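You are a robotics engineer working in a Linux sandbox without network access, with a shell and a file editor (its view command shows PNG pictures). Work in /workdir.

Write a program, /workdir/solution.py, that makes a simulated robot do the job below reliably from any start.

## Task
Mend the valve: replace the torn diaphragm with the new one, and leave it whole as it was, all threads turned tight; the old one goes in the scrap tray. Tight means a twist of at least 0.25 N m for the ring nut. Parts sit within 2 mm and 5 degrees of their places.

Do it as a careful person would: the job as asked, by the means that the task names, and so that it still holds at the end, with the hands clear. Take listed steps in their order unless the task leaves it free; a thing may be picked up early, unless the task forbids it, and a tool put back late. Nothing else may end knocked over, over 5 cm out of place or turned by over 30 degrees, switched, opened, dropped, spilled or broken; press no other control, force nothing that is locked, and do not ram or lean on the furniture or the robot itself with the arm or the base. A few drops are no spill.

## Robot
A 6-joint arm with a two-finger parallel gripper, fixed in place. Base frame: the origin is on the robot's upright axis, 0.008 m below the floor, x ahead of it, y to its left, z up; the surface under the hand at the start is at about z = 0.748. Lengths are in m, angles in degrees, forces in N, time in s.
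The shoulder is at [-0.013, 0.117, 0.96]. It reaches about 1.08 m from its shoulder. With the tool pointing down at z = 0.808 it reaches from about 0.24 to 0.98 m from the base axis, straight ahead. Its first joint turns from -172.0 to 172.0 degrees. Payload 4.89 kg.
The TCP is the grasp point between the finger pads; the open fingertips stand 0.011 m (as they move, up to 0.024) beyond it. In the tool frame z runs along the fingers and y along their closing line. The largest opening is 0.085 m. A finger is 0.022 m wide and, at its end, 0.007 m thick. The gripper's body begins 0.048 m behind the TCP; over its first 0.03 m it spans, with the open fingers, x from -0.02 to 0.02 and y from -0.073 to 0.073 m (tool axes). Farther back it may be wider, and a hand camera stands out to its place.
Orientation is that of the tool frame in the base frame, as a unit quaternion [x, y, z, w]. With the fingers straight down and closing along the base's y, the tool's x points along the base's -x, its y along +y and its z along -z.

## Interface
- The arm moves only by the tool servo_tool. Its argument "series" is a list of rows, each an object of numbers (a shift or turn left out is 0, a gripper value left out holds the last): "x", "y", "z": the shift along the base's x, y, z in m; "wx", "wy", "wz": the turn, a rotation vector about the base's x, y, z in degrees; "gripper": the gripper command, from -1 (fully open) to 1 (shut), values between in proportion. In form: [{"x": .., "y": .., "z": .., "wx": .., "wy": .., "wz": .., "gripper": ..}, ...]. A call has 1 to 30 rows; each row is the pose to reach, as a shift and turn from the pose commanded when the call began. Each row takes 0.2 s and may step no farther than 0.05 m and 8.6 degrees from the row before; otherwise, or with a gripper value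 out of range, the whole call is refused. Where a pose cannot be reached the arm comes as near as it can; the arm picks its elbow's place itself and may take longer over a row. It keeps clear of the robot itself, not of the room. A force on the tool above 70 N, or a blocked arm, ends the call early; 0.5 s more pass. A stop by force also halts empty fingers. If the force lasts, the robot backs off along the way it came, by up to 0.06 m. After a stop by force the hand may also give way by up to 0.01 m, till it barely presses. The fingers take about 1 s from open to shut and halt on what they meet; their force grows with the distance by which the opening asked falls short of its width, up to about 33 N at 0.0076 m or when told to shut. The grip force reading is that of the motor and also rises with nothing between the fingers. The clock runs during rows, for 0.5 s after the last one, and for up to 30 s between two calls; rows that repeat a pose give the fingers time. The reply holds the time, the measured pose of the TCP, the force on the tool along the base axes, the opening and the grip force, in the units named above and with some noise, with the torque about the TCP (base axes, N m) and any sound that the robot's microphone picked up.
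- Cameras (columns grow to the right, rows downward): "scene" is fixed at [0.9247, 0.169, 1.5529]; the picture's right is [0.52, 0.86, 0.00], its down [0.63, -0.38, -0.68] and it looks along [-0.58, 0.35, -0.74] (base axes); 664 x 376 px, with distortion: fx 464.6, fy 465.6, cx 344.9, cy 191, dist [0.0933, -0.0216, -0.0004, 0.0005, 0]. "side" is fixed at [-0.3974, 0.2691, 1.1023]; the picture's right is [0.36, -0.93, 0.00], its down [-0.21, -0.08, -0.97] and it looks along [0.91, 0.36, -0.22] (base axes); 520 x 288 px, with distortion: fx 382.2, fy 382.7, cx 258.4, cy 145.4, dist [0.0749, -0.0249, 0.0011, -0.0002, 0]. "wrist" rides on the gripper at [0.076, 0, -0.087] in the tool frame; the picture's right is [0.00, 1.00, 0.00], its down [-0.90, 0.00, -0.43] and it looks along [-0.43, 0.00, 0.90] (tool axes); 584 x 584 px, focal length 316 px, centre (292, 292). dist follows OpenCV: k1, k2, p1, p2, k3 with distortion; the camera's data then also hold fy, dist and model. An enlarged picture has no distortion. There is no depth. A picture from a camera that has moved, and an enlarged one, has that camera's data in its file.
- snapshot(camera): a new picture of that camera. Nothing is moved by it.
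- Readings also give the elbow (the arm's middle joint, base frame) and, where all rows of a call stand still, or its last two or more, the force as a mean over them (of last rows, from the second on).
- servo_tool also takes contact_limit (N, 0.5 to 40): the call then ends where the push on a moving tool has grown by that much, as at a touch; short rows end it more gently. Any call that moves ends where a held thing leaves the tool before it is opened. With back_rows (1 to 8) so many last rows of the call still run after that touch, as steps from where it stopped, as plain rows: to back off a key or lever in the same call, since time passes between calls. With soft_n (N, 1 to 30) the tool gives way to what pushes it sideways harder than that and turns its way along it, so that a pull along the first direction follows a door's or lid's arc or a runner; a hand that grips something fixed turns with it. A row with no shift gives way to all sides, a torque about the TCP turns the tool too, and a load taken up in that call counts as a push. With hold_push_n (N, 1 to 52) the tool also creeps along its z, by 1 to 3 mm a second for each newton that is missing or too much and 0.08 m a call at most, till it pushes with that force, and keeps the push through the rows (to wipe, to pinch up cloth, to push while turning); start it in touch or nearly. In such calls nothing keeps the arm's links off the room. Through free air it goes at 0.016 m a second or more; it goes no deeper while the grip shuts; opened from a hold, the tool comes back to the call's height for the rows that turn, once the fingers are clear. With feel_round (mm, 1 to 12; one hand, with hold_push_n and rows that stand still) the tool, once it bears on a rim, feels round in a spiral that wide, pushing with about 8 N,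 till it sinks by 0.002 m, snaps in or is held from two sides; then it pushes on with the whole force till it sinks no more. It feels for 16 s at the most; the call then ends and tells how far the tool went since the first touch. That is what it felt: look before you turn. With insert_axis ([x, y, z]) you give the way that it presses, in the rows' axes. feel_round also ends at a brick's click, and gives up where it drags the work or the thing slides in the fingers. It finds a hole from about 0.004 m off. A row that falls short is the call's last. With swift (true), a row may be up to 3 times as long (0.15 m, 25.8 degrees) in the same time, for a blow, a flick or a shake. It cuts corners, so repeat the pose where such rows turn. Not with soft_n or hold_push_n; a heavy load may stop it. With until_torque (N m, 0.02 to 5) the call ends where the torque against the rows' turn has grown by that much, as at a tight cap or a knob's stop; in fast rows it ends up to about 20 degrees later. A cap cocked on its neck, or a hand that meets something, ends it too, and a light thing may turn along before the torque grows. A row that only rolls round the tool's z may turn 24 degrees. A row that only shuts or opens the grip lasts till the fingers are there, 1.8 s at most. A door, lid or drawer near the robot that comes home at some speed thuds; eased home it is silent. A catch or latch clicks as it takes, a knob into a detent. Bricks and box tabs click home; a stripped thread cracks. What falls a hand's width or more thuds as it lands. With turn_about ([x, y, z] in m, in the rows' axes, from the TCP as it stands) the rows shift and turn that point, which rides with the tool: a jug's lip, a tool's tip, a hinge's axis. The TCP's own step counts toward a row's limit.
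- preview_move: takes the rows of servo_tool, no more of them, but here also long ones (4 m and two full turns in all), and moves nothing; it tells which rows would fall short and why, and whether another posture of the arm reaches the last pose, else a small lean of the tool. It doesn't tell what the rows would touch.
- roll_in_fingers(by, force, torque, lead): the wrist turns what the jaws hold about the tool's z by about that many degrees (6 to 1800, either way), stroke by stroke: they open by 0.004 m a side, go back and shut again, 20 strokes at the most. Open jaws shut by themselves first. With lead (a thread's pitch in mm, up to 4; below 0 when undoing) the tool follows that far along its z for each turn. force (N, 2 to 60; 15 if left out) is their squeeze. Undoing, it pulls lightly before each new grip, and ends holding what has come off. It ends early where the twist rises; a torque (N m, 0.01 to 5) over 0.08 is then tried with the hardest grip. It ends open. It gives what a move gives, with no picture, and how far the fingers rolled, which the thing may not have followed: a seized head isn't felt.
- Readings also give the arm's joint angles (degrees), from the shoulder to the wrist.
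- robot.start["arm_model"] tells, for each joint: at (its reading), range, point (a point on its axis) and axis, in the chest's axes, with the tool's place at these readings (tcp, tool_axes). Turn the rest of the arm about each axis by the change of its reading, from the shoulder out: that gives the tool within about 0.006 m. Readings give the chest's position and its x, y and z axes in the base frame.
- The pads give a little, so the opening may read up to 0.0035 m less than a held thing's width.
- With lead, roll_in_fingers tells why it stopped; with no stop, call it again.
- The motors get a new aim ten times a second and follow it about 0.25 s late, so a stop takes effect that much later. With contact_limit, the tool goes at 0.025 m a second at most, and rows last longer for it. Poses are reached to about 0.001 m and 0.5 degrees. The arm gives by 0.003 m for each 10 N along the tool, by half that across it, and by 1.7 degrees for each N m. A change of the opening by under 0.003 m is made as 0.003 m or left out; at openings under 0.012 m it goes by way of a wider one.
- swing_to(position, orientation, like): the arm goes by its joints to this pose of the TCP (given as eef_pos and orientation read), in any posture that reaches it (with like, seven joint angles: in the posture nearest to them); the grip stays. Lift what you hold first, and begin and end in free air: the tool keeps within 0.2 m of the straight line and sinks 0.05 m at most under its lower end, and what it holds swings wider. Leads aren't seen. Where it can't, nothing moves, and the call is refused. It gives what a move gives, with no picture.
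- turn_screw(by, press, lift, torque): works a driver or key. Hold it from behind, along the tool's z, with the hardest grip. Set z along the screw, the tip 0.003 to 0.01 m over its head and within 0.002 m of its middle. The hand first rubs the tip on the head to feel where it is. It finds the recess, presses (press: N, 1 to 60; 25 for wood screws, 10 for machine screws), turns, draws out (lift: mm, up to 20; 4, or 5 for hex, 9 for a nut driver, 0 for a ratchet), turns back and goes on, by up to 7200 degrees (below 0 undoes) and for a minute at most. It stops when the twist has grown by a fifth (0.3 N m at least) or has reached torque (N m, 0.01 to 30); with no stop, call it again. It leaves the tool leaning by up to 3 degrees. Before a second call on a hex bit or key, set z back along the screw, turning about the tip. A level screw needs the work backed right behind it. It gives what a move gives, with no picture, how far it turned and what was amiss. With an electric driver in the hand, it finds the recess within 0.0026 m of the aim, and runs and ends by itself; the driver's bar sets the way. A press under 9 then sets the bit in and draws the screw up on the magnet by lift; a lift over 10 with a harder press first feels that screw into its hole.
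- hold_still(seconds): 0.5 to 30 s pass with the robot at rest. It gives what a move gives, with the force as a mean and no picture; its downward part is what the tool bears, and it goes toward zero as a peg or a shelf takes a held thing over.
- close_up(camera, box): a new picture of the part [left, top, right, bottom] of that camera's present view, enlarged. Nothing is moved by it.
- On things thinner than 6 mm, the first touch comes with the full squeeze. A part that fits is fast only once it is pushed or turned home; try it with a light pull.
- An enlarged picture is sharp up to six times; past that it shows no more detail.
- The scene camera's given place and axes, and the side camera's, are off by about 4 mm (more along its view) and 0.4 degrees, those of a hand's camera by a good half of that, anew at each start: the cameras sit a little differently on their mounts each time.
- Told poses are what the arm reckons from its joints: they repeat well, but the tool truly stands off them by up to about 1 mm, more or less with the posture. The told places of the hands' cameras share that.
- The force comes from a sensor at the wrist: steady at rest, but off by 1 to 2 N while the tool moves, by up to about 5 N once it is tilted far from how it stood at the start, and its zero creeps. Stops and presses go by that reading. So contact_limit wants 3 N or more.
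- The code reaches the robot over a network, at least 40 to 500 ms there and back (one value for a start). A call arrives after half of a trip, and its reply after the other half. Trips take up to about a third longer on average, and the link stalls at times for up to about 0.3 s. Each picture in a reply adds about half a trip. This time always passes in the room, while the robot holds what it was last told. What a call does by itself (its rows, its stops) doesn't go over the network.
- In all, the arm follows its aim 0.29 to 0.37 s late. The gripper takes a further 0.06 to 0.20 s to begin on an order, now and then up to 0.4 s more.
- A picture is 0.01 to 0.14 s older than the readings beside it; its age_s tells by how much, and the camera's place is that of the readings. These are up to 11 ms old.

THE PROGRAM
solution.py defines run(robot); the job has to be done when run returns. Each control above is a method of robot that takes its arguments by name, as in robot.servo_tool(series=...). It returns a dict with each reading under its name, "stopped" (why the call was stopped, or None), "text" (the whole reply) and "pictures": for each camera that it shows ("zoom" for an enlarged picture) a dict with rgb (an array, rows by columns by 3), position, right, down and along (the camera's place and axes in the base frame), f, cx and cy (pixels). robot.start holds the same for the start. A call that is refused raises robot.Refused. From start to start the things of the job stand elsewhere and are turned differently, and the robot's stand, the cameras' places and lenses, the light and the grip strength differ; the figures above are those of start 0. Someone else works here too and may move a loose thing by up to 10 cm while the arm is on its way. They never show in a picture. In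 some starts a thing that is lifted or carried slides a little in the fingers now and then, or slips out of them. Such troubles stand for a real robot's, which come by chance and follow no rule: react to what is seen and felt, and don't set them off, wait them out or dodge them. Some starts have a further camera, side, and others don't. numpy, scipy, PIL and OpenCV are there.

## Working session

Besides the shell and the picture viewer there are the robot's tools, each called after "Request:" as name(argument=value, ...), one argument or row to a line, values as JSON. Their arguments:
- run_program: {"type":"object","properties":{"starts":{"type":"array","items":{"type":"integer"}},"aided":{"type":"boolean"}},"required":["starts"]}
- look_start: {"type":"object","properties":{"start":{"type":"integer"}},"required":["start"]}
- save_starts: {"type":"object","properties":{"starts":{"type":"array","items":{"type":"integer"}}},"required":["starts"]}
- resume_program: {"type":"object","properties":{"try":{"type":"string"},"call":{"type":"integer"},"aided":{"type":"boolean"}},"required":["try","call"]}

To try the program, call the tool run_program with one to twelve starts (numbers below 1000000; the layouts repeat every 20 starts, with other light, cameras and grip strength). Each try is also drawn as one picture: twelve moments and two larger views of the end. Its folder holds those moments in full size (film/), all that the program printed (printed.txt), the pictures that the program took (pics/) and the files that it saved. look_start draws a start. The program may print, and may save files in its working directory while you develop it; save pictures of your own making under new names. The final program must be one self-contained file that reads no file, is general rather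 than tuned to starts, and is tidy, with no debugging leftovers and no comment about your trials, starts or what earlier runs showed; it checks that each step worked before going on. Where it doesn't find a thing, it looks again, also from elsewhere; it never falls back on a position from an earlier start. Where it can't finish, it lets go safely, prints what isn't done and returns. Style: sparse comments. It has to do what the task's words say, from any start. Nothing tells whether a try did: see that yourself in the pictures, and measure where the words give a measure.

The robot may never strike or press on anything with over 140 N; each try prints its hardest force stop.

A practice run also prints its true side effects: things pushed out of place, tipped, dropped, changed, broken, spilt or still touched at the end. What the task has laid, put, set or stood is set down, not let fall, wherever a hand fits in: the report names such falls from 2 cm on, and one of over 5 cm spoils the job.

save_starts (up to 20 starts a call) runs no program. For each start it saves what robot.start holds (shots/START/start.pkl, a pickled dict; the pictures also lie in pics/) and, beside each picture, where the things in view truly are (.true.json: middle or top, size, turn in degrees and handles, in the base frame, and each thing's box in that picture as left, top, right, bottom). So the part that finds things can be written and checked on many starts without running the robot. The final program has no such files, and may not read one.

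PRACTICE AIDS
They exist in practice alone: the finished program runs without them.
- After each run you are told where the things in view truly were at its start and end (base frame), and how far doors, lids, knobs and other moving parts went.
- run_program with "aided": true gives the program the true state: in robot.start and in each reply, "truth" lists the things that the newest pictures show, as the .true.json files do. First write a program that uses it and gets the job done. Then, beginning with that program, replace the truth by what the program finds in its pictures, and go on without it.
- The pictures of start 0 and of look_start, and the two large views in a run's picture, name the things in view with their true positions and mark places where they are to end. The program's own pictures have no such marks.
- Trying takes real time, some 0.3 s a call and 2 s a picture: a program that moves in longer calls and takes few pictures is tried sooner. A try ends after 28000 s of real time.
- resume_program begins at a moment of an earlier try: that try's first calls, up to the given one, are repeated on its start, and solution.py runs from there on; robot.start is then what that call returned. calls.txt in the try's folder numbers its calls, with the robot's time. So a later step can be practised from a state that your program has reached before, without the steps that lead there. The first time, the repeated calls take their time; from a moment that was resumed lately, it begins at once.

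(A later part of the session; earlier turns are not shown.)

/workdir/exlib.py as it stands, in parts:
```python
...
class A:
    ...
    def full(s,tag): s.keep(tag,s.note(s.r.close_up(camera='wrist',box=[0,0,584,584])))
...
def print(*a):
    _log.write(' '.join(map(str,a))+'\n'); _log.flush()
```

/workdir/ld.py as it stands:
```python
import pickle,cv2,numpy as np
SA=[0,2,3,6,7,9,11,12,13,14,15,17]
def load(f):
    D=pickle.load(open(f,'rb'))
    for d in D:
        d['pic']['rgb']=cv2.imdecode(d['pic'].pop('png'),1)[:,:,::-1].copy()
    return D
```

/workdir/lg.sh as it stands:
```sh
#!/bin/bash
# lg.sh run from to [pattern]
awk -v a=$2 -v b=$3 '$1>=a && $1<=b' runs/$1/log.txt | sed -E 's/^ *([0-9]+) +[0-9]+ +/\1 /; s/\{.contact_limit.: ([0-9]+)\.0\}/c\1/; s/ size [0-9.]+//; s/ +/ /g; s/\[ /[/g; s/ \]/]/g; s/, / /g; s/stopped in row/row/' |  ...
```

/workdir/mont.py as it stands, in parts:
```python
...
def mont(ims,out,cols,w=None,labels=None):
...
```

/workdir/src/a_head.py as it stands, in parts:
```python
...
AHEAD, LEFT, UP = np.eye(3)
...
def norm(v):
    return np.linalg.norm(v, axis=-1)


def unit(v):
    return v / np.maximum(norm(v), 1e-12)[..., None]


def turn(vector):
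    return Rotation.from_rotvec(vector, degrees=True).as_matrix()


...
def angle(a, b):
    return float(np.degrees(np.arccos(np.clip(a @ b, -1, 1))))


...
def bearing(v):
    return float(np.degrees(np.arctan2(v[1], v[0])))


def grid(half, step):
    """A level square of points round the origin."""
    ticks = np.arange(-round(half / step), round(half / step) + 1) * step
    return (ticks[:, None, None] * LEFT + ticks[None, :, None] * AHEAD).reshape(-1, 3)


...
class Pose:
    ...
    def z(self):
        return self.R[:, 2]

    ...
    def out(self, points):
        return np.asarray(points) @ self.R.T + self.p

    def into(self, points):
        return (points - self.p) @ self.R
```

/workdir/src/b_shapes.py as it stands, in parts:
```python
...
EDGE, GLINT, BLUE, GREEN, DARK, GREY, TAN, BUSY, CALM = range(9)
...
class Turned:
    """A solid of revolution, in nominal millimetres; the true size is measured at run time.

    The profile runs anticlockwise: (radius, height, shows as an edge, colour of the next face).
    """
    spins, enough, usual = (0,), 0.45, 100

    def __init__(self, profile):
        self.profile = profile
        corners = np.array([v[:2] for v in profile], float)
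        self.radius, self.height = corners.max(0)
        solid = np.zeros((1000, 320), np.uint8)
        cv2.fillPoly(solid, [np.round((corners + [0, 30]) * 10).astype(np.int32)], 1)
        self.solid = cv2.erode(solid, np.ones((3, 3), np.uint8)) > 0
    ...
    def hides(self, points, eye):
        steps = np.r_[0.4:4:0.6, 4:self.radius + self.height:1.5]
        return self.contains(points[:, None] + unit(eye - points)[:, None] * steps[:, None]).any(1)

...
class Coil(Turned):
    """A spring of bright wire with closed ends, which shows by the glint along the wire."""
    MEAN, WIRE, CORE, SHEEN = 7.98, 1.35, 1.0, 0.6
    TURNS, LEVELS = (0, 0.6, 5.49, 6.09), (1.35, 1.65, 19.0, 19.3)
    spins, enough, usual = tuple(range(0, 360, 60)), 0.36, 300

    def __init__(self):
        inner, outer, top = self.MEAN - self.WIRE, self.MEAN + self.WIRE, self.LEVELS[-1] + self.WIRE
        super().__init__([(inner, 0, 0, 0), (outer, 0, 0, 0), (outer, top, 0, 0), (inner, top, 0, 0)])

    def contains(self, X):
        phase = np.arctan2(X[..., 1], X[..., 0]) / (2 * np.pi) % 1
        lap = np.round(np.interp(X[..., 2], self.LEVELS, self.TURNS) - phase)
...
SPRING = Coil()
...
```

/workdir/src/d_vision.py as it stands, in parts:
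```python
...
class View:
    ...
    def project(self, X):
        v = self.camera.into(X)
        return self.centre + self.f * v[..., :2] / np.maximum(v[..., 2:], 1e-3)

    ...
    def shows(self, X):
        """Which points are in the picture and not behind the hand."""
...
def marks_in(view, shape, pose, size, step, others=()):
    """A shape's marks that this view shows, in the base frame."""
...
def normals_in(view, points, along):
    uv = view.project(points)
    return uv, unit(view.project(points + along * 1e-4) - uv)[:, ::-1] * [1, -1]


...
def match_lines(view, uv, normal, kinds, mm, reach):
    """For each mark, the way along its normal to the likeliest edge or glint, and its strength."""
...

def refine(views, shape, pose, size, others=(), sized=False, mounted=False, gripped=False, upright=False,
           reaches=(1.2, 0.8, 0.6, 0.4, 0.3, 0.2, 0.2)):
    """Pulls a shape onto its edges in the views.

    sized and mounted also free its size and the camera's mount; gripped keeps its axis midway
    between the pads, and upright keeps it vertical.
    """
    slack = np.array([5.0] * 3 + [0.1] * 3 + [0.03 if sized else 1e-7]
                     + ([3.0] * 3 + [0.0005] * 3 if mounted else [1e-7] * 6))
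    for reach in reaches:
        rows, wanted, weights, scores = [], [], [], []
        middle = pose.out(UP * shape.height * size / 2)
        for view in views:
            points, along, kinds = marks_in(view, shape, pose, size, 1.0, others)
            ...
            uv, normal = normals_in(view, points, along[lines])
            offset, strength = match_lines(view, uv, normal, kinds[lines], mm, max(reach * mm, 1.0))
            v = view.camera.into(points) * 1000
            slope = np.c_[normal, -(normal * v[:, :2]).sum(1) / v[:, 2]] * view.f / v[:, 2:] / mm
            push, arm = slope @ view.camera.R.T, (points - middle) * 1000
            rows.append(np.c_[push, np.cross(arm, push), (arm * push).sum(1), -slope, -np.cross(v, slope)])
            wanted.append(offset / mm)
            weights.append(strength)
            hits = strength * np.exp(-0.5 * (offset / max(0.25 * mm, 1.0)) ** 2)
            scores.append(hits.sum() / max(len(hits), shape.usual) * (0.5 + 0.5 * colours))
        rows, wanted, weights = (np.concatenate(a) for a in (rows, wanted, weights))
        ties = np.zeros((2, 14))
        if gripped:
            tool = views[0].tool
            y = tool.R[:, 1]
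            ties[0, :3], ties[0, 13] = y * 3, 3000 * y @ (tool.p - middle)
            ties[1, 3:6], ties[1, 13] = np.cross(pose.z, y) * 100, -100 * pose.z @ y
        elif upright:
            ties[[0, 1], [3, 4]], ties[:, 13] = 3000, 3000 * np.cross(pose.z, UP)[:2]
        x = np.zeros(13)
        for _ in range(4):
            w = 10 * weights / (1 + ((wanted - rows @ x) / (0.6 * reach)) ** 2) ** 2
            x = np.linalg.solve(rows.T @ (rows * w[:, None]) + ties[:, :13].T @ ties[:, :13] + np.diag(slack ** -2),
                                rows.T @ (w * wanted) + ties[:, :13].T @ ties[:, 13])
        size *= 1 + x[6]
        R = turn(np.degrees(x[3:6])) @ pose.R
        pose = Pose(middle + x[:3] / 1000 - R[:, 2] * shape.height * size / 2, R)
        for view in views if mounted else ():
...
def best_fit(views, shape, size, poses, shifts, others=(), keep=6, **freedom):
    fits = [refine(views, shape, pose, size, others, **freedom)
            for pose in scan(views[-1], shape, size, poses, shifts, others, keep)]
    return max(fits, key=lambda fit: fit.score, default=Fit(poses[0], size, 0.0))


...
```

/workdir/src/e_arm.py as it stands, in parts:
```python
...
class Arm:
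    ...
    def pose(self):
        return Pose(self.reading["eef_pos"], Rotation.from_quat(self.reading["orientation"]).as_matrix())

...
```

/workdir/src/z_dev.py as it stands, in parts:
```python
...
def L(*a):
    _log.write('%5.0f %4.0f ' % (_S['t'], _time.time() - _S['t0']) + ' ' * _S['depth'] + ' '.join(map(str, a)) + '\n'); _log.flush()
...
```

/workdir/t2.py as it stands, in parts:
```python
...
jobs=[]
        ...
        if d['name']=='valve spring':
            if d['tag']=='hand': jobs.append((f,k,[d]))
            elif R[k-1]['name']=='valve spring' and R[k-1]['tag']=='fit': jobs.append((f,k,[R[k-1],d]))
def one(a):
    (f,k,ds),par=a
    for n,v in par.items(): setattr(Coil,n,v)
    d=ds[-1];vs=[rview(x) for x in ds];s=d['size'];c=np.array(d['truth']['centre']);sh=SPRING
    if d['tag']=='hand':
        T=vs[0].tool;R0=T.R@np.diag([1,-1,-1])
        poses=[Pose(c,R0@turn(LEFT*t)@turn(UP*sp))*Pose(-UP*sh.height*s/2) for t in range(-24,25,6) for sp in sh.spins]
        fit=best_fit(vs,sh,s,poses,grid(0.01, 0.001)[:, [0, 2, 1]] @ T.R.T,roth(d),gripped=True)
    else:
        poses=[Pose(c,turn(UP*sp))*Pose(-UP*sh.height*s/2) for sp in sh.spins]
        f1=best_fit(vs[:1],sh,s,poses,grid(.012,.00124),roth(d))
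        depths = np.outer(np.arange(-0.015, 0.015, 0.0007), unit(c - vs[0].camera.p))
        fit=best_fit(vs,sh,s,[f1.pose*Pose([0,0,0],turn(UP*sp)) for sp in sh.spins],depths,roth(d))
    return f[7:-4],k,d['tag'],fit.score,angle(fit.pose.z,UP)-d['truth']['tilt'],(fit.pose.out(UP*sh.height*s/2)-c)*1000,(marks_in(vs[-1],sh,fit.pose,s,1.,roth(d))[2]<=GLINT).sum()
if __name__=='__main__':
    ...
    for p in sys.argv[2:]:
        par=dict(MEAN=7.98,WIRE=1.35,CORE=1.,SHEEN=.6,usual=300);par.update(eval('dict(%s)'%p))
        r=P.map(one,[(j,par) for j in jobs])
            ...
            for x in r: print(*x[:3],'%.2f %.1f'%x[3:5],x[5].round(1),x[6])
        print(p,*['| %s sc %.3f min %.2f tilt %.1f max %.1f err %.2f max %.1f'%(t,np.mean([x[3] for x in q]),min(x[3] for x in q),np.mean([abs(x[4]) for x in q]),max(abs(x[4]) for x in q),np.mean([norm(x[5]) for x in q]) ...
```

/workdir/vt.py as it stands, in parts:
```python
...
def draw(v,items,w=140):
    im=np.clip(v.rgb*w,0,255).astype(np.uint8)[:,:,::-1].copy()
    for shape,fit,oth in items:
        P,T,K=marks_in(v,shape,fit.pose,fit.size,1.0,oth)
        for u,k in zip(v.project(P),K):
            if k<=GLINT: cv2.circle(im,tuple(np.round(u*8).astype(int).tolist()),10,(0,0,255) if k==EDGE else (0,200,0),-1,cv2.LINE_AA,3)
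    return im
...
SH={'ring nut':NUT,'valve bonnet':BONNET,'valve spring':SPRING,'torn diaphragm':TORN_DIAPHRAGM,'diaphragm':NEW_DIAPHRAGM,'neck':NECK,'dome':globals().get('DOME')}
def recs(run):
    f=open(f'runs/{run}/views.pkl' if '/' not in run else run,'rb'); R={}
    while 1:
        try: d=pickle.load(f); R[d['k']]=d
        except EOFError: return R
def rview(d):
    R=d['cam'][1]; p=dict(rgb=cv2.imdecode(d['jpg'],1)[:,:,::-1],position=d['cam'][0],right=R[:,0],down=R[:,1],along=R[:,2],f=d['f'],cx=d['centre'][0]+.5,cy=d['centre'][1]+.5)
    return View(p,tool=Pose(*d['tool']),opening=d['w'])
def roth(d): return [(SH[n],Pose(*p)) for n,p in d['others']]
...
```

```bash
cd /workdir && mkdir -p keep/old && mv keep/v/008* keep/old/ && cat > t1.py <<'E'
from vt import *
ims=[];L=[]
for f,ks in (('009_start0',(21,50,46)),('009_start13',(38,39)),('009_start6',(21,))):
    R=recs(f'keep/v/{f}.pkl')
    for k in ks:
        d=R[k]; v=rview(d); s=d['size']; c=np.array(d['truth']['centre'])
        fit=max((refine([v],SPRING,Pose(c,turn(UP*sp))*Pose(-UP*SPRING.height*s/2),s,roth(d),upright=True,reaches=(.6,.4,.3,.2)) for sp in range(0,360,20)),key=lambda f:f.score)
        im=draw(v,[(SPRING,fit,roth(d))]); u=v.project(c).astype(int); im=im[max(0,u[1]-190):u[1]+190,u[0]-190:u[0]+190]
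        ims.append((np.clip((im/255.)**.7*1.1,0,1)*255).astype(np.uint8)); L.append(f"{f} {k} {fit.score:.2f} {((fit.pose.out(UP*SPRING.height*s/2)-c)*1000).round(1)} {d['truth']['size']}")
mont(ims,'tmp/m.png',3,584,L)
E
python t1.py
```

```text
(no output)
```

View /workdir/tmp/m.png

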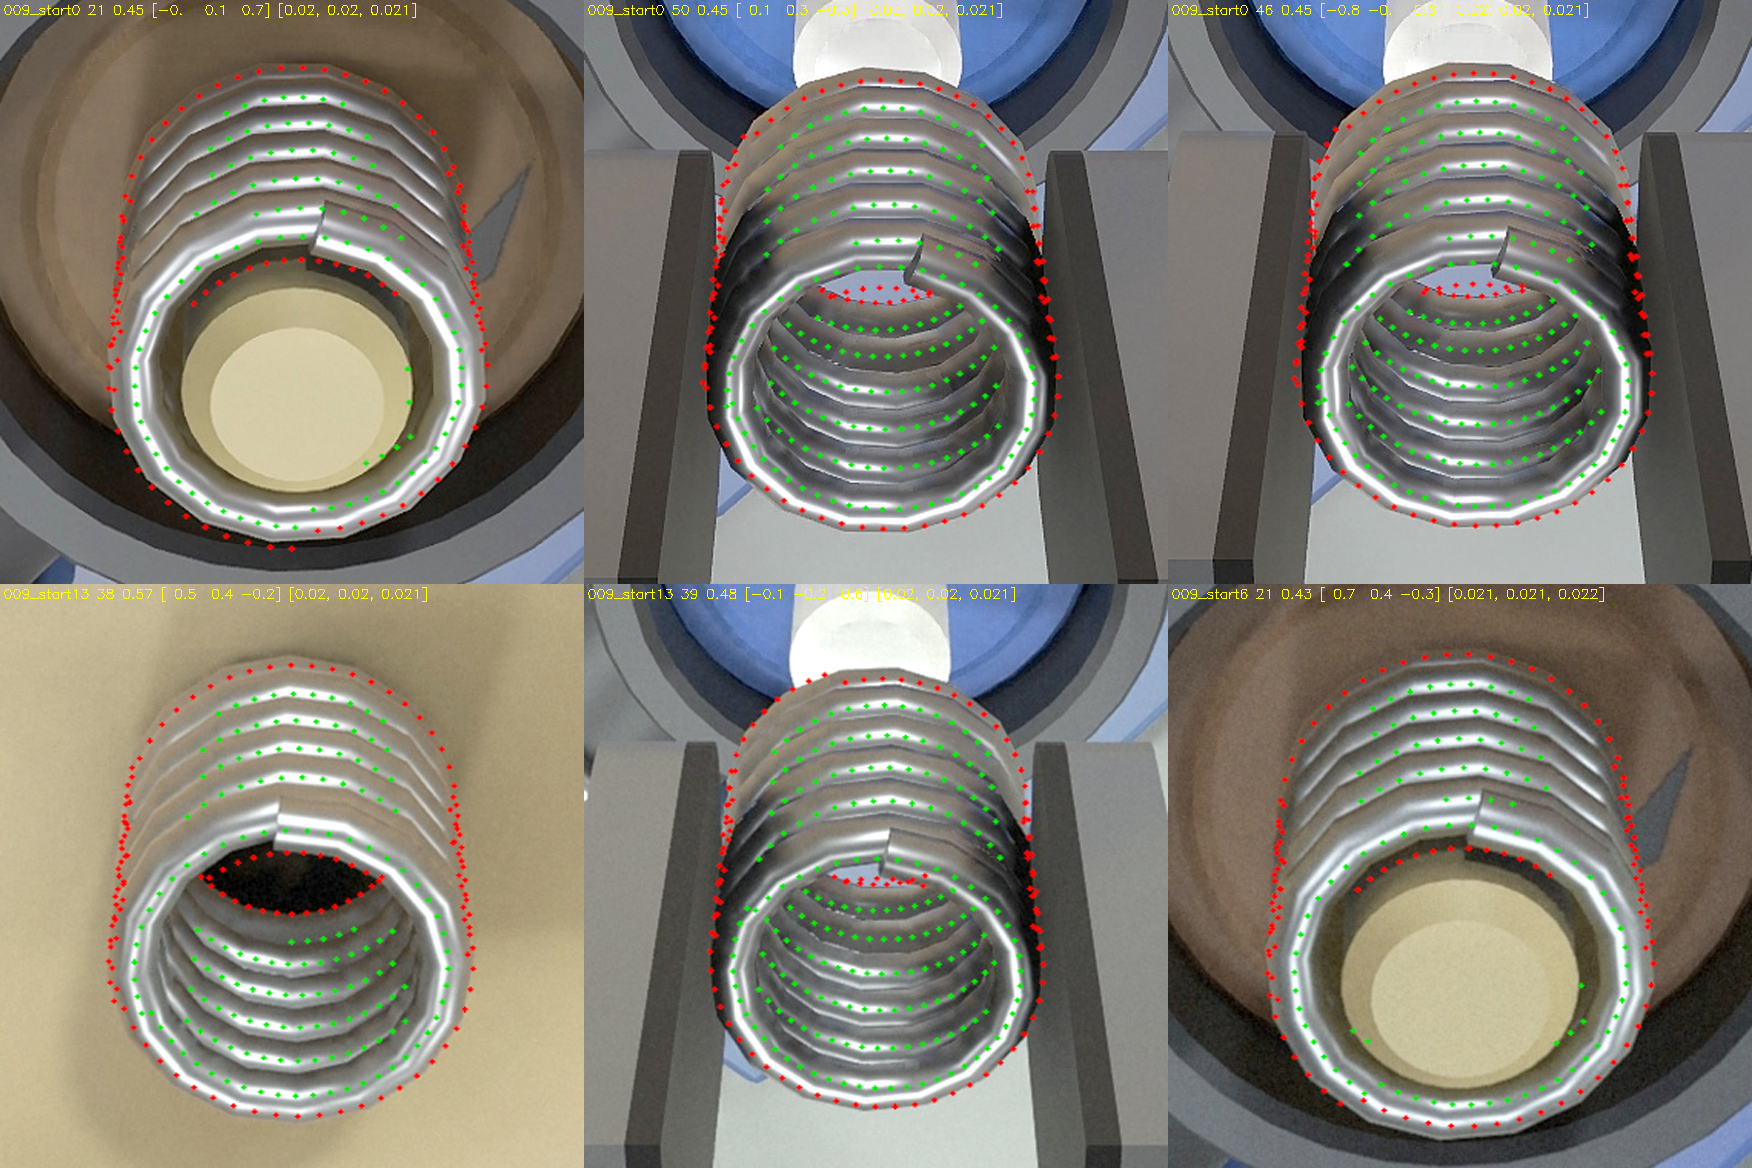

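```bash
cd /workdir && cat > sp.py <<'E'
from vt import *
import scipy.sparse as sps
V=[]
for f in sorted(glob.glob('keep/v/009*.pkl')):
    for k,d in recs(f).items():
        if d['name']=='valve spring' and d['truth']['tilt']==0:
            v=rview(d); s=d['size']; c=np.array(d['truth']['centre'])
            fit=max((refine([v],SPRING,Pose(c,turn(UP*sp))*Pose(-UP*SPRING.height*s/2),s,roth(d),upright=True,reaches=(.6,.3,.2)) for sp in range(0,360,30)),key=lambda f:f.score)
            print(f[11:-4],k,d['tag'],'%.2f'%fit.score,d['truth']['yaw'],'%.0f'%((bearing(fit.pose.R[:,0])-d['truth']['yaw'])%360),'cam %.0f'%((bearing(v.camera.p-c)-d['truth']['yaw'])%360),end=' | ')
E
python sp.py | cut -c1-3000
```

```text
start0 20 fit 0.41 2.0 57 cam 164 | start0 21 fit 0.44 2.0 327 cam 225 | start0 44 fit 0.46 1.0 329 cam 155 | start0 45 fit 0.47 1.0 212 cam 225 | start0 46 hand 0.43 0.0 273 cam 226 | start0 48 fit 0.45 -4.0 305 cam 160 | start0 49 fit 0.55 -4.0 334 cam 229 | start0 50 hand 0.44 -3.0 246 cam 229 | start0 52 fit 0.42 -8.0 337 cam 161 | start0 53 fit 0.49 -8.0 221 cam 235 | start13 24 fit 0.38 5.0 235 cam 161 | start13 25 fit 0.44 5.0 323 cam 220 | start13 37 fit 0.49 20.0 281 cam 139 | start13 38 fit 0.57 20.0 283 cam 212 | start13 39 hand 0.48 7.0 264 cam 219 | start13 41 fit 0.48 -9.0 339 cam 162 | start13 42 fit 0.49 -9.0 339 cam 229 | start13 43 hand 0.45 -3.0 244 cam 228 | start13 45 fit 0.46 -38.0 338 cam 190 | start13 46 fit 0.50 -38.0 340 cam 258 | start13 47 hand 0.46 -32.0 188 cam 257 | start3 24 fit 0.36 -1.0 1 cam 161 | start3 25 fit 0.30 -1.0 181 cam 222 | start3 27 fit 0.31 -6.0 307 cam 157 | start3 28 fit 0.42 -6.0 248 cam 235 | start6 20 fit 0.37 6.0 232 cam 163 | start6 21 fit 0.42 6.0 322 cam 225 | 
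```

```bash
cd /workdir && cat > sp.py <<'E'
from vt import *
V=[]
for f in sorted(glob.glob('keep/v/009*.pkl')):
    for k,d in recs(f).items():
        if d['name']=='valve spring' and d['truth']['tilt']==0: V.append((rview(d),d))
KN=np.r_[0:1.6:.25,4.5:6.3:.25]
t=np.arange(.02,6.25,1/56)
g=np.r_[8.0,1.3,.35,np.interp(6.09-KN,Coil.TURNS,Coil.LEVELS)-10.32]
T=np.zeros((len(V),3))
def geo(g,sh,v,d):
    s=d['size'];c=np.array(d['truth']['centre'])+sh/1000;a=np.radians(d['truth']['yaw']+217)-2*np.pi*t
    W=np.c_[g[0]*np.cos(a),g[0]*np.sin(a),np.interp(t,KN,g[3:])];al=unit(np.gradient(W,axis=0))
    e=unit((v.camera.p-c)/s-W);side=unit(np.cross(al,e))
    P=np.r_[W+UP*g[2],W+side*g[1],W-side*g[1]]
    return P,W,np.tile(al,(3,1)),c,s,(v.camera.p-c)/s
def vis(g,sh,v,d):
    P,W,al,c,s,eye=geo(g,sh,v,d);n=len(t)
    ray=unit(P-eye);D=W[None]-P[:,None];dep=(D*ray[:,None]).sum(2);lat=norm(D-dep[...,None]*ray[:,None])
    far=abs(np.tile(t,3)[:,None]-t[None])>.15
    ok=np.r_[~((lat<g[1]+.15)&(dep<0)&far)[:n].any(1),~((lat<g[1]+.3)&far)[n:].any(1)]
    X=c+P*s;ok&=v.shows(X)
    for o,at in roth(d): ok&=~o.hides(at.into(X)/s,at.into(v.camera.p)/s)
    return ok
for reach in(.7,.6,.5,.4,.3,.3,.25,.25):
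    A=[];b=[];w=[];KK=[]
    for i,(v,d) in enumerate(V):
        ok=vis(g,T[i],v,d);P,W,al,c,s,eye=geo(g,T[i],v,d);X=(c+P*s)[ok];K=np.repeat([GLINT,EDGE,EDGE],len(t))[ok]
        mm=v.f*s/norm(c-v.camera.p);uv,N=normals_in(v,X,al[ok]);off,st=match_lines(v,uv,N,K,mm,reach*mm)
        J=np.zeros((len(uv),len(g)+T.size))
        for j in range(len(g)+3):
            x=np.r_[g,T[i]];x[j]+=.01;P2,_,_,c2,_,_=geo(x[:-3],x[-3:],v,d)
            J[:,j if j<len(g) else j+3*i]=((v.project((c2+P2*s)[ok])-uv)*N).sum(1)/mm/.01
        A.append(J);b.append(off/mm);w.append(st**2);KK.append(K)
    A,b,w,KK=map(np.concatenate,(A,b,w,KK));x=np.zeros(A.shape[1])
    for _ in range(4):
        ww=10*w/(1+((b-A@x)/(.6*reach))**2)**2;lam=np.r_[np.full(len(g),3.),np.full(T.size,6.)]
        x=np.linalg.solve(A.T@(A*ww[:,None])+np.diag(lam),A.T@(ww*b)-lam*np.r_[0*g,T.ravel()])
    g=g+x[:len(g)];T=T+x[len(g):].reshape(-1,3)
h=np.sqrt(w)*np.exp(-.5*(b/.25)**2);print(h[KK==GLINT].mean(),h[KK==EDGE].mean(),(KK==GLINT).sum()/len(V),(KK==EDGE).sum()/len(V))
print(g[:3]);print(KN);print(g[3:]+10.32);print(T.mean(0),T.std(0))
ims=[]
for i in(1,7,4,13,14,26):
    v,d=V[i];ok=vis(g,T[i],v,d);P,W,al,c,s,eye=geo(g,T[i],v,d);im=draw(v,[])
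    for u,k in zip(v.project(c+P*s)[ok],np.repeat([GLINT,EDGE,EDGE],len(t))[ok]): cv2.circle(im,tuple(np.round(u*8).astype(int).tolist()),10,(0,0,255) if k==EDGE else (0,200,0),-1,cv2.LINE_AA,3)
    u=v.project(c).astype(int); im=im[max(0,u[1]-190):u[1]+190,u[0]-190:u[0]+190];ims.append((np.clip((im/255.)**.7*1.1,0,1)*255).astype(np.uint8))
mont(ims,'tmp/m.png',3,500)
E
python sp.py | tail
```

```text
0.5985453153700496 0.7759428748142696 73.18518518518519 61.888888888888886
[7.819 1.447 2.597]
[0.   0.25 0.5  0.75 1.   1.25 1.5  4.5  4.75 5.   5.25 5.5  5.75 6.   6.25]
[18.223 18.415 18.382 17.813 16.846 18.226 13.842  2.952  4.048  2.208  3.63   2.49   1.965  1.896  1.028]
[-0.007 -0.027  0.006] [0.307 0.397 0.166]
```

View /workdir/tmp/m.png

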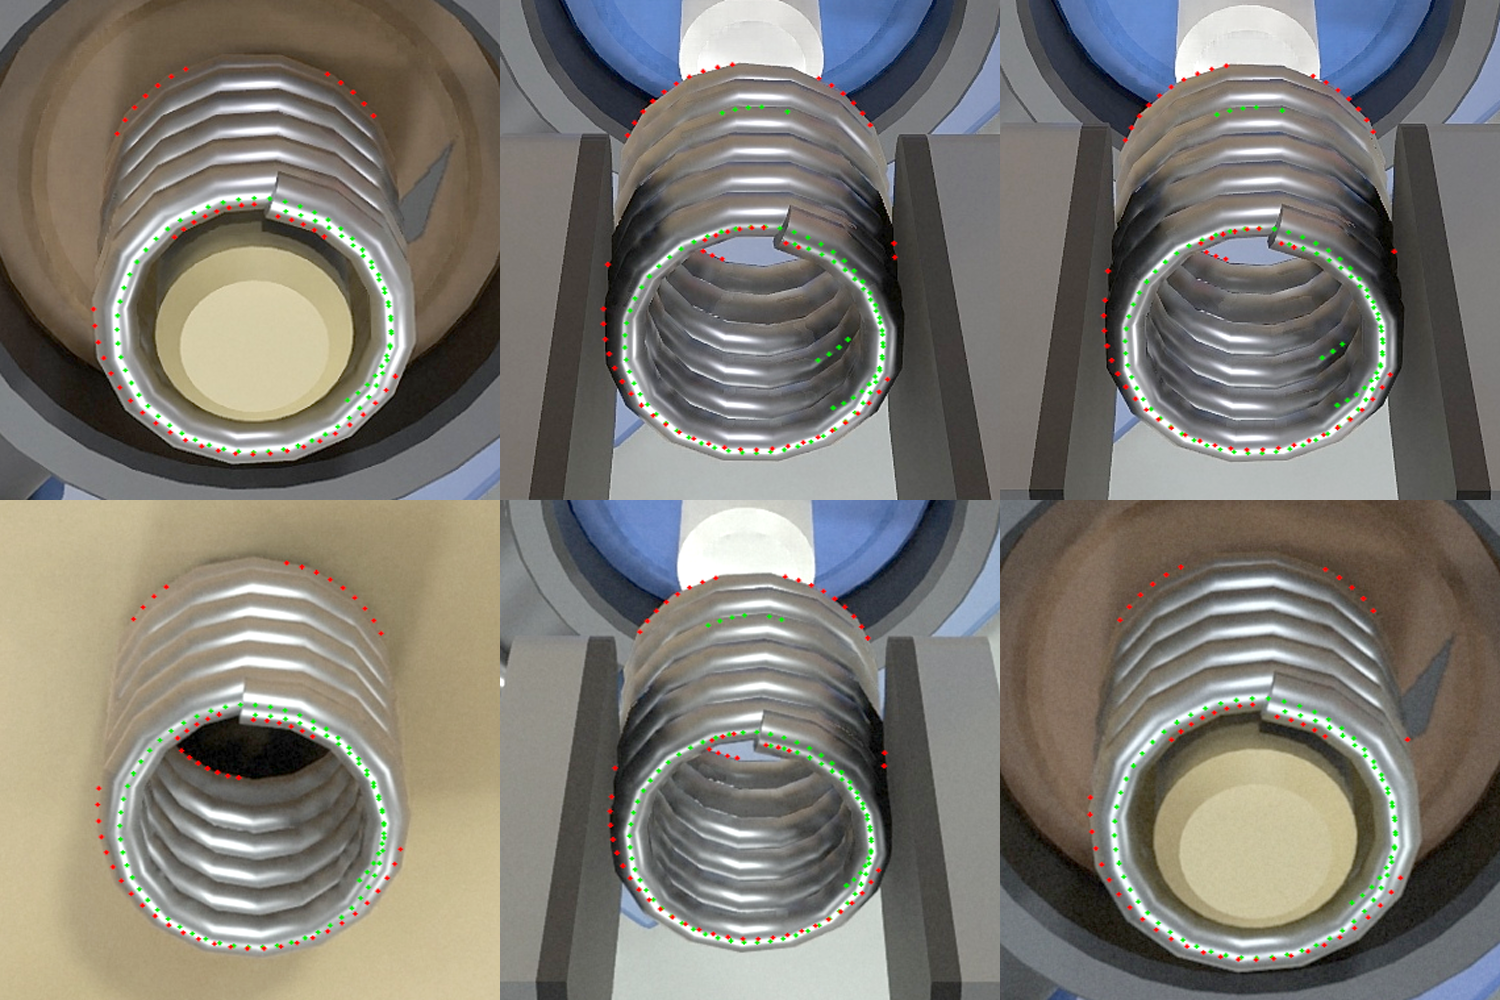

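```bash
cd /workdir && python - <<'E'
s=open('sp.py').read()
s=s.replace("ray=unit(P-eye);D=W[None]-P[:,None]","Q=np.r_[W,P[n:]];ray=unit(Q-eye);D=W[None]-Q[:,None]").replace("lat<g[1]+.15","lat<1.2").replace("lat<g[1]+.3","lat<g[1]+.05")
s=s.replace("KN=np.r_[0:1.6:.25,4.5:6.3:.25]","KN=np.r_[0,.25,.5,.75,1,1.5,4.5,5,5.5,6,6.25]").replace("8.0,1.3,.35","8.0,1.35,.6")
open('sp.py','w').write(s)
E
python sp.py | tail
```

```text
0.498606428330133 0.7496498498048272 147.1851851851852 77.92592592592592
[7.94  1.328 1.942]
[0.   0.25 0.5  0.75 1.   1.5  4.5  5.   5.5  6.   6.25]
[19.606 19.794 18.414 18.906 17.013 13.927  3.146  1.64   2.227  1.401  1.795]
[-0.073  0.061 -0.002] [0.308 0.288 0.128]
```

View /workdir/tmp/m.png

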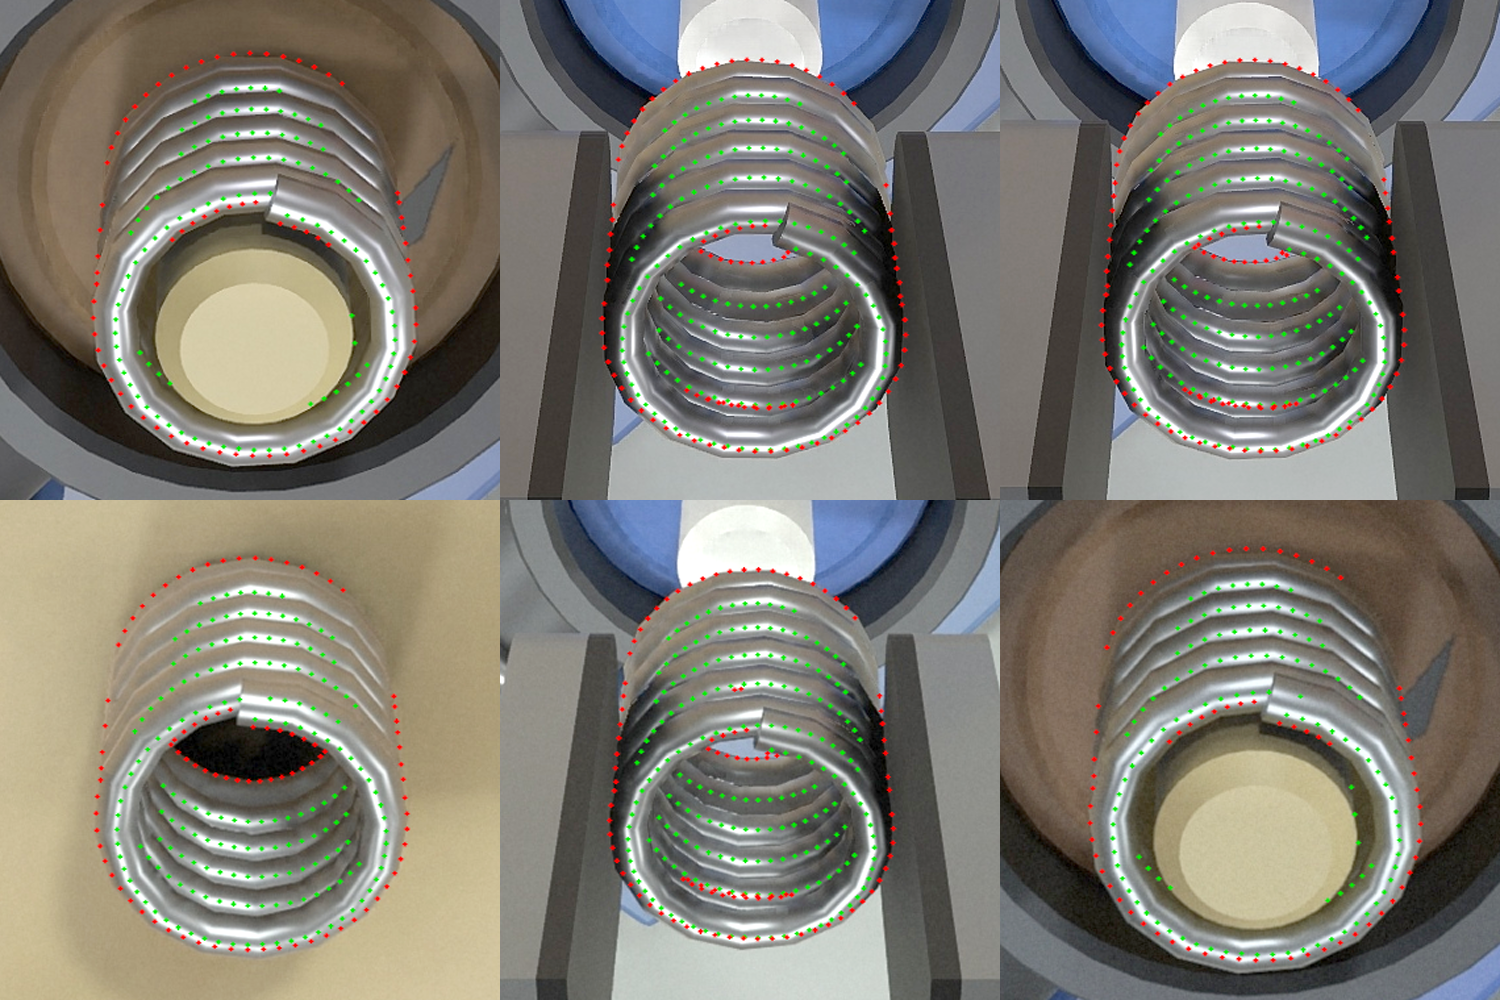

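```bash
cd /workdir && python - <<'E'
s=open('src/d_vision.py').read()
s=s.replace("gripped=False, upright=False,","gripped=False, axis=None,")
s=s.replace("between the pads, and upright keeps it vertical.","between the pads, and axis keeps it along that direction.")
s=s.replace("ties = np.zeros((2, 14))","ties = np.zeros((5, 14))")
s=s.replace("""        elif upright:
            ties[[0, 1], [3, 4]], ties[:, 13] = 3000, 3000 * np.cross(pose.z, UP)[:2]
""","""        if axis is not None:
            ties[2:, 3:6], ties[2:, 13] = 3000 * (np.eye(3) - np.outer(axis, axis)), 3000 * np.cross(pose.z, axis)
""")
s=s.replace("offset / max(0.25 * mm, 1.0)","offset / max(shape.play * mm, 1.0)")
open('src/d_vision.py','w').write(s)
s=open('src/g_job.py').read()
s=s.replace("upright=True","axis=UP")
open('src/g_job.py','w').write(s)
s=open('src/b_shapes.py').read()
s=s.replace("spins, enough, usual = (0,), 0.45, 100","spins, enough, usual, play = (0,), 0.45, 100, 0.25").replace("spins, enough, usual = tuple(range(0, 360, 60)), 0.36, 300","spins, enough, usual, play = tuple(range(0, 360, 60)), 0.36, 200, 0.25")
open('src/b_shapes.py','w').write(s)
s=open('t2.py').read()
s=s.replace("for t in range(-24,25,6)","for t in [0]").replace("gripped=True)","gripped=True,axis=R0[:,2])").replace("if d['tag']=='hand': jobs.append((f,k,[d]))","if d['tag']=='hand': jobs+=[(f,k,[d])]*(abs(d['truth']['tilt']-angle(d['tool'][1][:,2],-UP))<1.5)")
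s=s.replace("usual=300","usual=200,play=.25")
s=s.replace(",(marks_in(vs[-1],sh,fit.pose,s,1.,roth(d))[2]<=GLINT).sum()",",norm(np.cross(fit.pose.out(UP*sh.height*s/2)-c,unit(vs[-1].camera.p-c)))*1000")
s=s.replace("max %.1f'%(t,","max %.1f perp %.1f'%(t,").replace("max(norm(x[5]) for x in q))","max(norm(x[5]) for x in q),max(x[6] for x in q))")
open('t2.py','w').write(s)
E
export OMP_NUM_THREADS=1 OPENBLAS_NUM_THREADS=1; time python t2.py q "" "CORE=1.25,SHEEN=0" "CORE=1.25,SHEEN=.3" "CORE=1.1,SHEEN=.3"  "CORE=1.1,SHEEN=0" "CORE=1.1,SHEEN=.3,play=.4" "CORE=.8,SHEEN=1." | tail
```

```text
 | fit sc 0.575 min 0.53 tilt 1.2 max 3.9 err 1.05 max 1.7 perp 1.6 | hand sc 0.457 min 0.42 tilt 0.2 max 0.8 err 2.24 max 8.2 perp 1.6
CORE=1.25,SHEEN=0 | fit sc 0.551 min 0.47 tilt 1.3 max 4.4 err 1.12 max 1.7 perp 1.7 | hand sc 0.449 min 0.41 tilt 0.2 max 0.8 err 3.44 max 14.5 perp 1.1
CORE=1.25,SHEEN=.3 | fit sc 0.534 min 0.44 tilt 1.3 max 5.3 err 1.13 max 2.0 perp 1.5 | hand sc 0.464 min 0.43 tilt 0.2 max 0.8 err 1.93 max 6.1 perp 1.3
CORE=1.1,SHEEN=.3 | fit sc 0.565 min 0.52 tilt 0.7 max 2.0 err 1.01 max 1.8 perp 1.5 | hand sc 0.449 min 0.41 tilt 0.2 max 0.8 err 2.94 max 11.1 perp 1.2
CORE=1.1,SHEEN=0 | fit sc 0.546 min 0.48 tilt 1.2 max 4.7 err 1.02 max 1.9 perp 1.6 | hand sc 0.436 min 0.40 tilt 0.2 max 0.8 err 3.46 max 11.4 perp 1.9
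CORE=1.1,SHEEN=.3,play=.4 | fit sc 0.637 min 0.58 tilt 1.0 max 4.9 err 1.06 max 1.8 perp 1.7 | hand sc 0.530 min 0.50 tilt 0.2 max 0.8 err 3.36 max 14.7 perp 1.9
CORE=.8,SHEEN=1. | fit sc 0.547 min 0.48 tilt 1.6 max 4.3 err 0.93 max 2.0 perp 1.7 | hand sc 0.441 min 0.40 tilt 0.2 max 0.8 err 2.60 max 8.1 perp 1.5
real	0m36.255s
user	1m4.131s
sys	0m0.450s
```

```bash
cd /workdir && python - <<'E'
s=open('src/d_vision.py').read()
s=s.replace("offset / max(shape.play * mm, 1.0)","offset / max(0.25 * mm, 1.0)")
open('src/d_vision.py','w').write(s)
s=open('src/b_shapes.py').read()
s=s.replace("spins, enough, usual, play = (0,), 0.45, 100, 0.25","spins, enough, usual = (0,), 0.45, 100").replace("spins, enough, usual, play = tuple(range(0, 360, 60)), 0.36, 200, 0.25","spins, enough, usual = tuple(range(0, 360, 60)), 0.36, 200")
s=s.replace("7.98, 1.35, 1.0, 0.6","7.98, 1.35, 1.1, 0.3")
open('src/b_shapes.py','w').write(s)
E
cat > t3.py <<'E'
from vt import *
import sys
from multiprocessing import Pool
cv2.setNumThreads(1)
jobs=[(f,k,d) for f in sorted(glob.glob('keep/v/*.pkl')) for k,d in recs(f).items() if d['tag']=='hand' and 'spring' not in d['name'] and abs(d['truth']['tilt']-angle(d['tool'][1][:,2],-UP))<2.5]
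def one(a):
    (f,k,d),W=a
    v=rview(d);s=d['size'];c=np.array(d['truth']['centre']);sh=SH[d['name']]
    if 'diap' in d['name']: v.squash=1-d['w']/(W*s)
    T=v.tool;R0=T.R@np.diag([1,-1,-1])
    poses=[Pose(c,R0@turn(LEFT*(t+2))@turn(UP*sp))*Pose(-UP*sh.height*s/2) for t in range(-24,25,6) for sp in sh.spins]
    fit=best_fit([v],sh,s,poses,grid(0.01, 0.001)[:, [0, 2, 1]] @ T.R.T,roth(d),gripped=True)
    return f[11:-4],k,d['name'][:7],fit.score,np.degrees(fit.pose.z@T.R[:,0]),(fit.pose.out(UP*sh.height*s/2)-c)@T.R*1000
if __name__=='__main__':
  with Pool() as P:
    for W in sys.argv[2:]:
        r=P.map(one,[(j,float(W)) for j in jobs])
        if sys.argv[1]=='v':
            for x in r: print(*x[:3],'%.2f %.1f'%x[3:5],x[5].round(1))
        for n in sorted({x[2] for x in r}):
            q=np.array([np.r_[x[3:5],x[5]] for x in r if x[2]==n]);print(W,n,len(q),q.mean(0).round(2),q.std(0).round(2),'min',q[:,0].min().round(2),abs(q[:,1:]).max(0).round(1))
E
export OMP_NUM_THREADS=1 OPENBLAS_NUM_THREADS=1; python t3.py q 11.2 11.0 | tail
```

```text
11.2 diaphra 13 [ 0.71 -0.78  0.13  0.38 -0.93] [0.06 1.21 0.58 0.67 0.76] min 0.57 [3.  1.  1.3 2.7]
11.2 ring nu 4 [ 0.75  0.18 -0.09  0.13 -0.04] [0.02 0.12 0.41 0.7  0.18] min 0.73 [0.4 0.7 0.9 0.3]
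11.2 torn di 8 [ 0.74  0.53  0.73 -0.16 -0.83] [0.03 0.51 0.73 0.45 1.  ] min 0.7 [1.7 1.7 0.7 3. ]
11.2 valve b 4 [ 0.71 -0.11 -0.03 -0.21  0.2 ] [0.02 0.17 0.3  0.27 0.53] min 0.67 [0.4 0.5 0.6 1. ]
11.0 diaphra 13 [ 0.7  -0.87 -0.12  0.34 -0.48] [0.08 1.29 0.44 0.64 0.52] min 0.51 [3.1 1.1 1.3 1.5]
11.0 ring nu 4 [ 0.75  0.18 -0.09  0.13 -0.04] [0.02 0.12 0.41 0.7  0.18] min 0.73 [0.4 0.7 0.9 0.3]
11.0 torn di 8 [ 0.75  0.38  0.37 -0.2  -0.2 ] [0.02 0.32 0.83 0.46 0.23] min 0.72 [0.7 1.5 0.8 0.5]
11.0 valve b 4 [ 0.71 -0.11 -0.03 -0.21  0.2 ] [0.02 0.17 0.3  0.27 0.53] min 0.67 [0.4 0.5 0.6 1. ]
```

```bash
cd /workdir && ./lg.sh 009_start3 0 2000 'in hand|!!|> (set_down|release|take_off|scrap)' 170 | head -40; grep -n "roll_" -A1 runs/009_start3/log.txt | cut -c1-520 | head -8
```

```text
61 > set_down
70 * in hand True [-7.24 0.6 37.46] [19.29 -0.09] -> [-14.73 0.28 50.76] [12.53 0.15] err [3.64 0.53 -16.18] 0
76 !! set_down Setback('the new diaphragm did not touch down where it should')
80 > set_down
84 * in hand True [-14.73 0.28 50.76] [12.53 0.15] -> [-14.37 0.46 50.25] [12.34 0.14] err [4.28 2.5 -14.39] 7
90 > release
105 > take_off ring nut
235 > set_down
243 * in hand True [0.43 0.58 29.52] [-0.24 0.15] -> [0.57 0.18 30.96] [0.21 -0.83] err [-0.29 -0.28 -0.28] 1
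248 > release
252 > take_off bonnet
269 > set_down
274 * in hand True [0.18 -0.01 65.59] [-0.22 0.08] -> [0.2 -0.18 65.26] [-0.35 0.15] err [-0.31 -0.41 -0.98] 0
279 > release
282 > take_off spring
299 > set_down
299 !! set_down Setback('there is no way to set the spring down')
303 > set_down
308 * in hand True [-0.21 0.23 34.06] [-0.05 -0.33] -> [-17.98 0.33 42.17] [26.38 -0.1] err [9.32 7.77 -10.07] 3
314 > release
322 > take_off spring
329 > scrap
350 > set_down
352 * in hand True [0.21 0.25 38.96] [-0.22 -0.58] -> [-12.48 0.21 61.03] [11.33 0.01] err [6.71 6.98 -22.87] 0
359 !! set_down Setback('the torn diaphragm did not touch down where it should')
363 > set_down
368 * in hand True [-12.48 0.21 61.03] [11.33 0.01] -> [-12.44 0.01 62.71] [9.6 -0.22] err [3.68 1.75 -26.25] 12
374 !! set_down Setback('the torn diaphragm did not touch down where it should')
378 > set_down
382 * in hand True [-12.44 0.01 62.71] [9.6 -0.22] -> [-12.3 0.27 63.71] [7.47 -0.27] err [4.5 2.09 -26.6] 10
389 !! set_down Setback('the torn diaphragm did not touch down where it should')
393 > set_down
397 * in hand True [-12.3 0.27 63.71] [7.47 -0.27] -> [-12.54 0.12 64.91] [6.75 -0.26] err [6.46 2.73 -28.48] 7
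404 !! set_down Setback('the torn diaphragm did not touch down where it should')
408 > set_down
412 * in hand True [-12.54 0.12 64.91] [6.75 -0.26] -> [-12.2 0.24 64.67] [6.51 -0.29] err [5.83 3.11 -27.66] 7
418 !! set_down Setback('the torn diaphragm did not touch down where it should')
131:  197  331    . 62 roll_ 0 {'by': -1800.0, 'force': 30.0, 'torque': 1.5, 'lead': -2.67} [0.622, 0.6316, 0.843] j6 -149.0 F [-0.5, 0.6, 0.0] Tz 0.01 w 0.0783 0.0  
132-  197  331    .. mean force: [-0.22, 0.67, -0.1] | fingers rolled: -870.0 | strokes: 6
133:  231  419    . 63 roll_ 0 {'by': -1800.0, 'force': 30.0, 'torque': 1.5, 'lead': -2.67} [0.6222, 0.6318, 0.8508] j6 -148.8 F [-0.3, 0.6, -0.4] Tz 0.0 w 0.0631 25.6 it has come off its thread and is still held 
134-  231  419    .. fingers rolled: -360.0 | strokes: 3 | stopped: it has come off its thread and is still held
```

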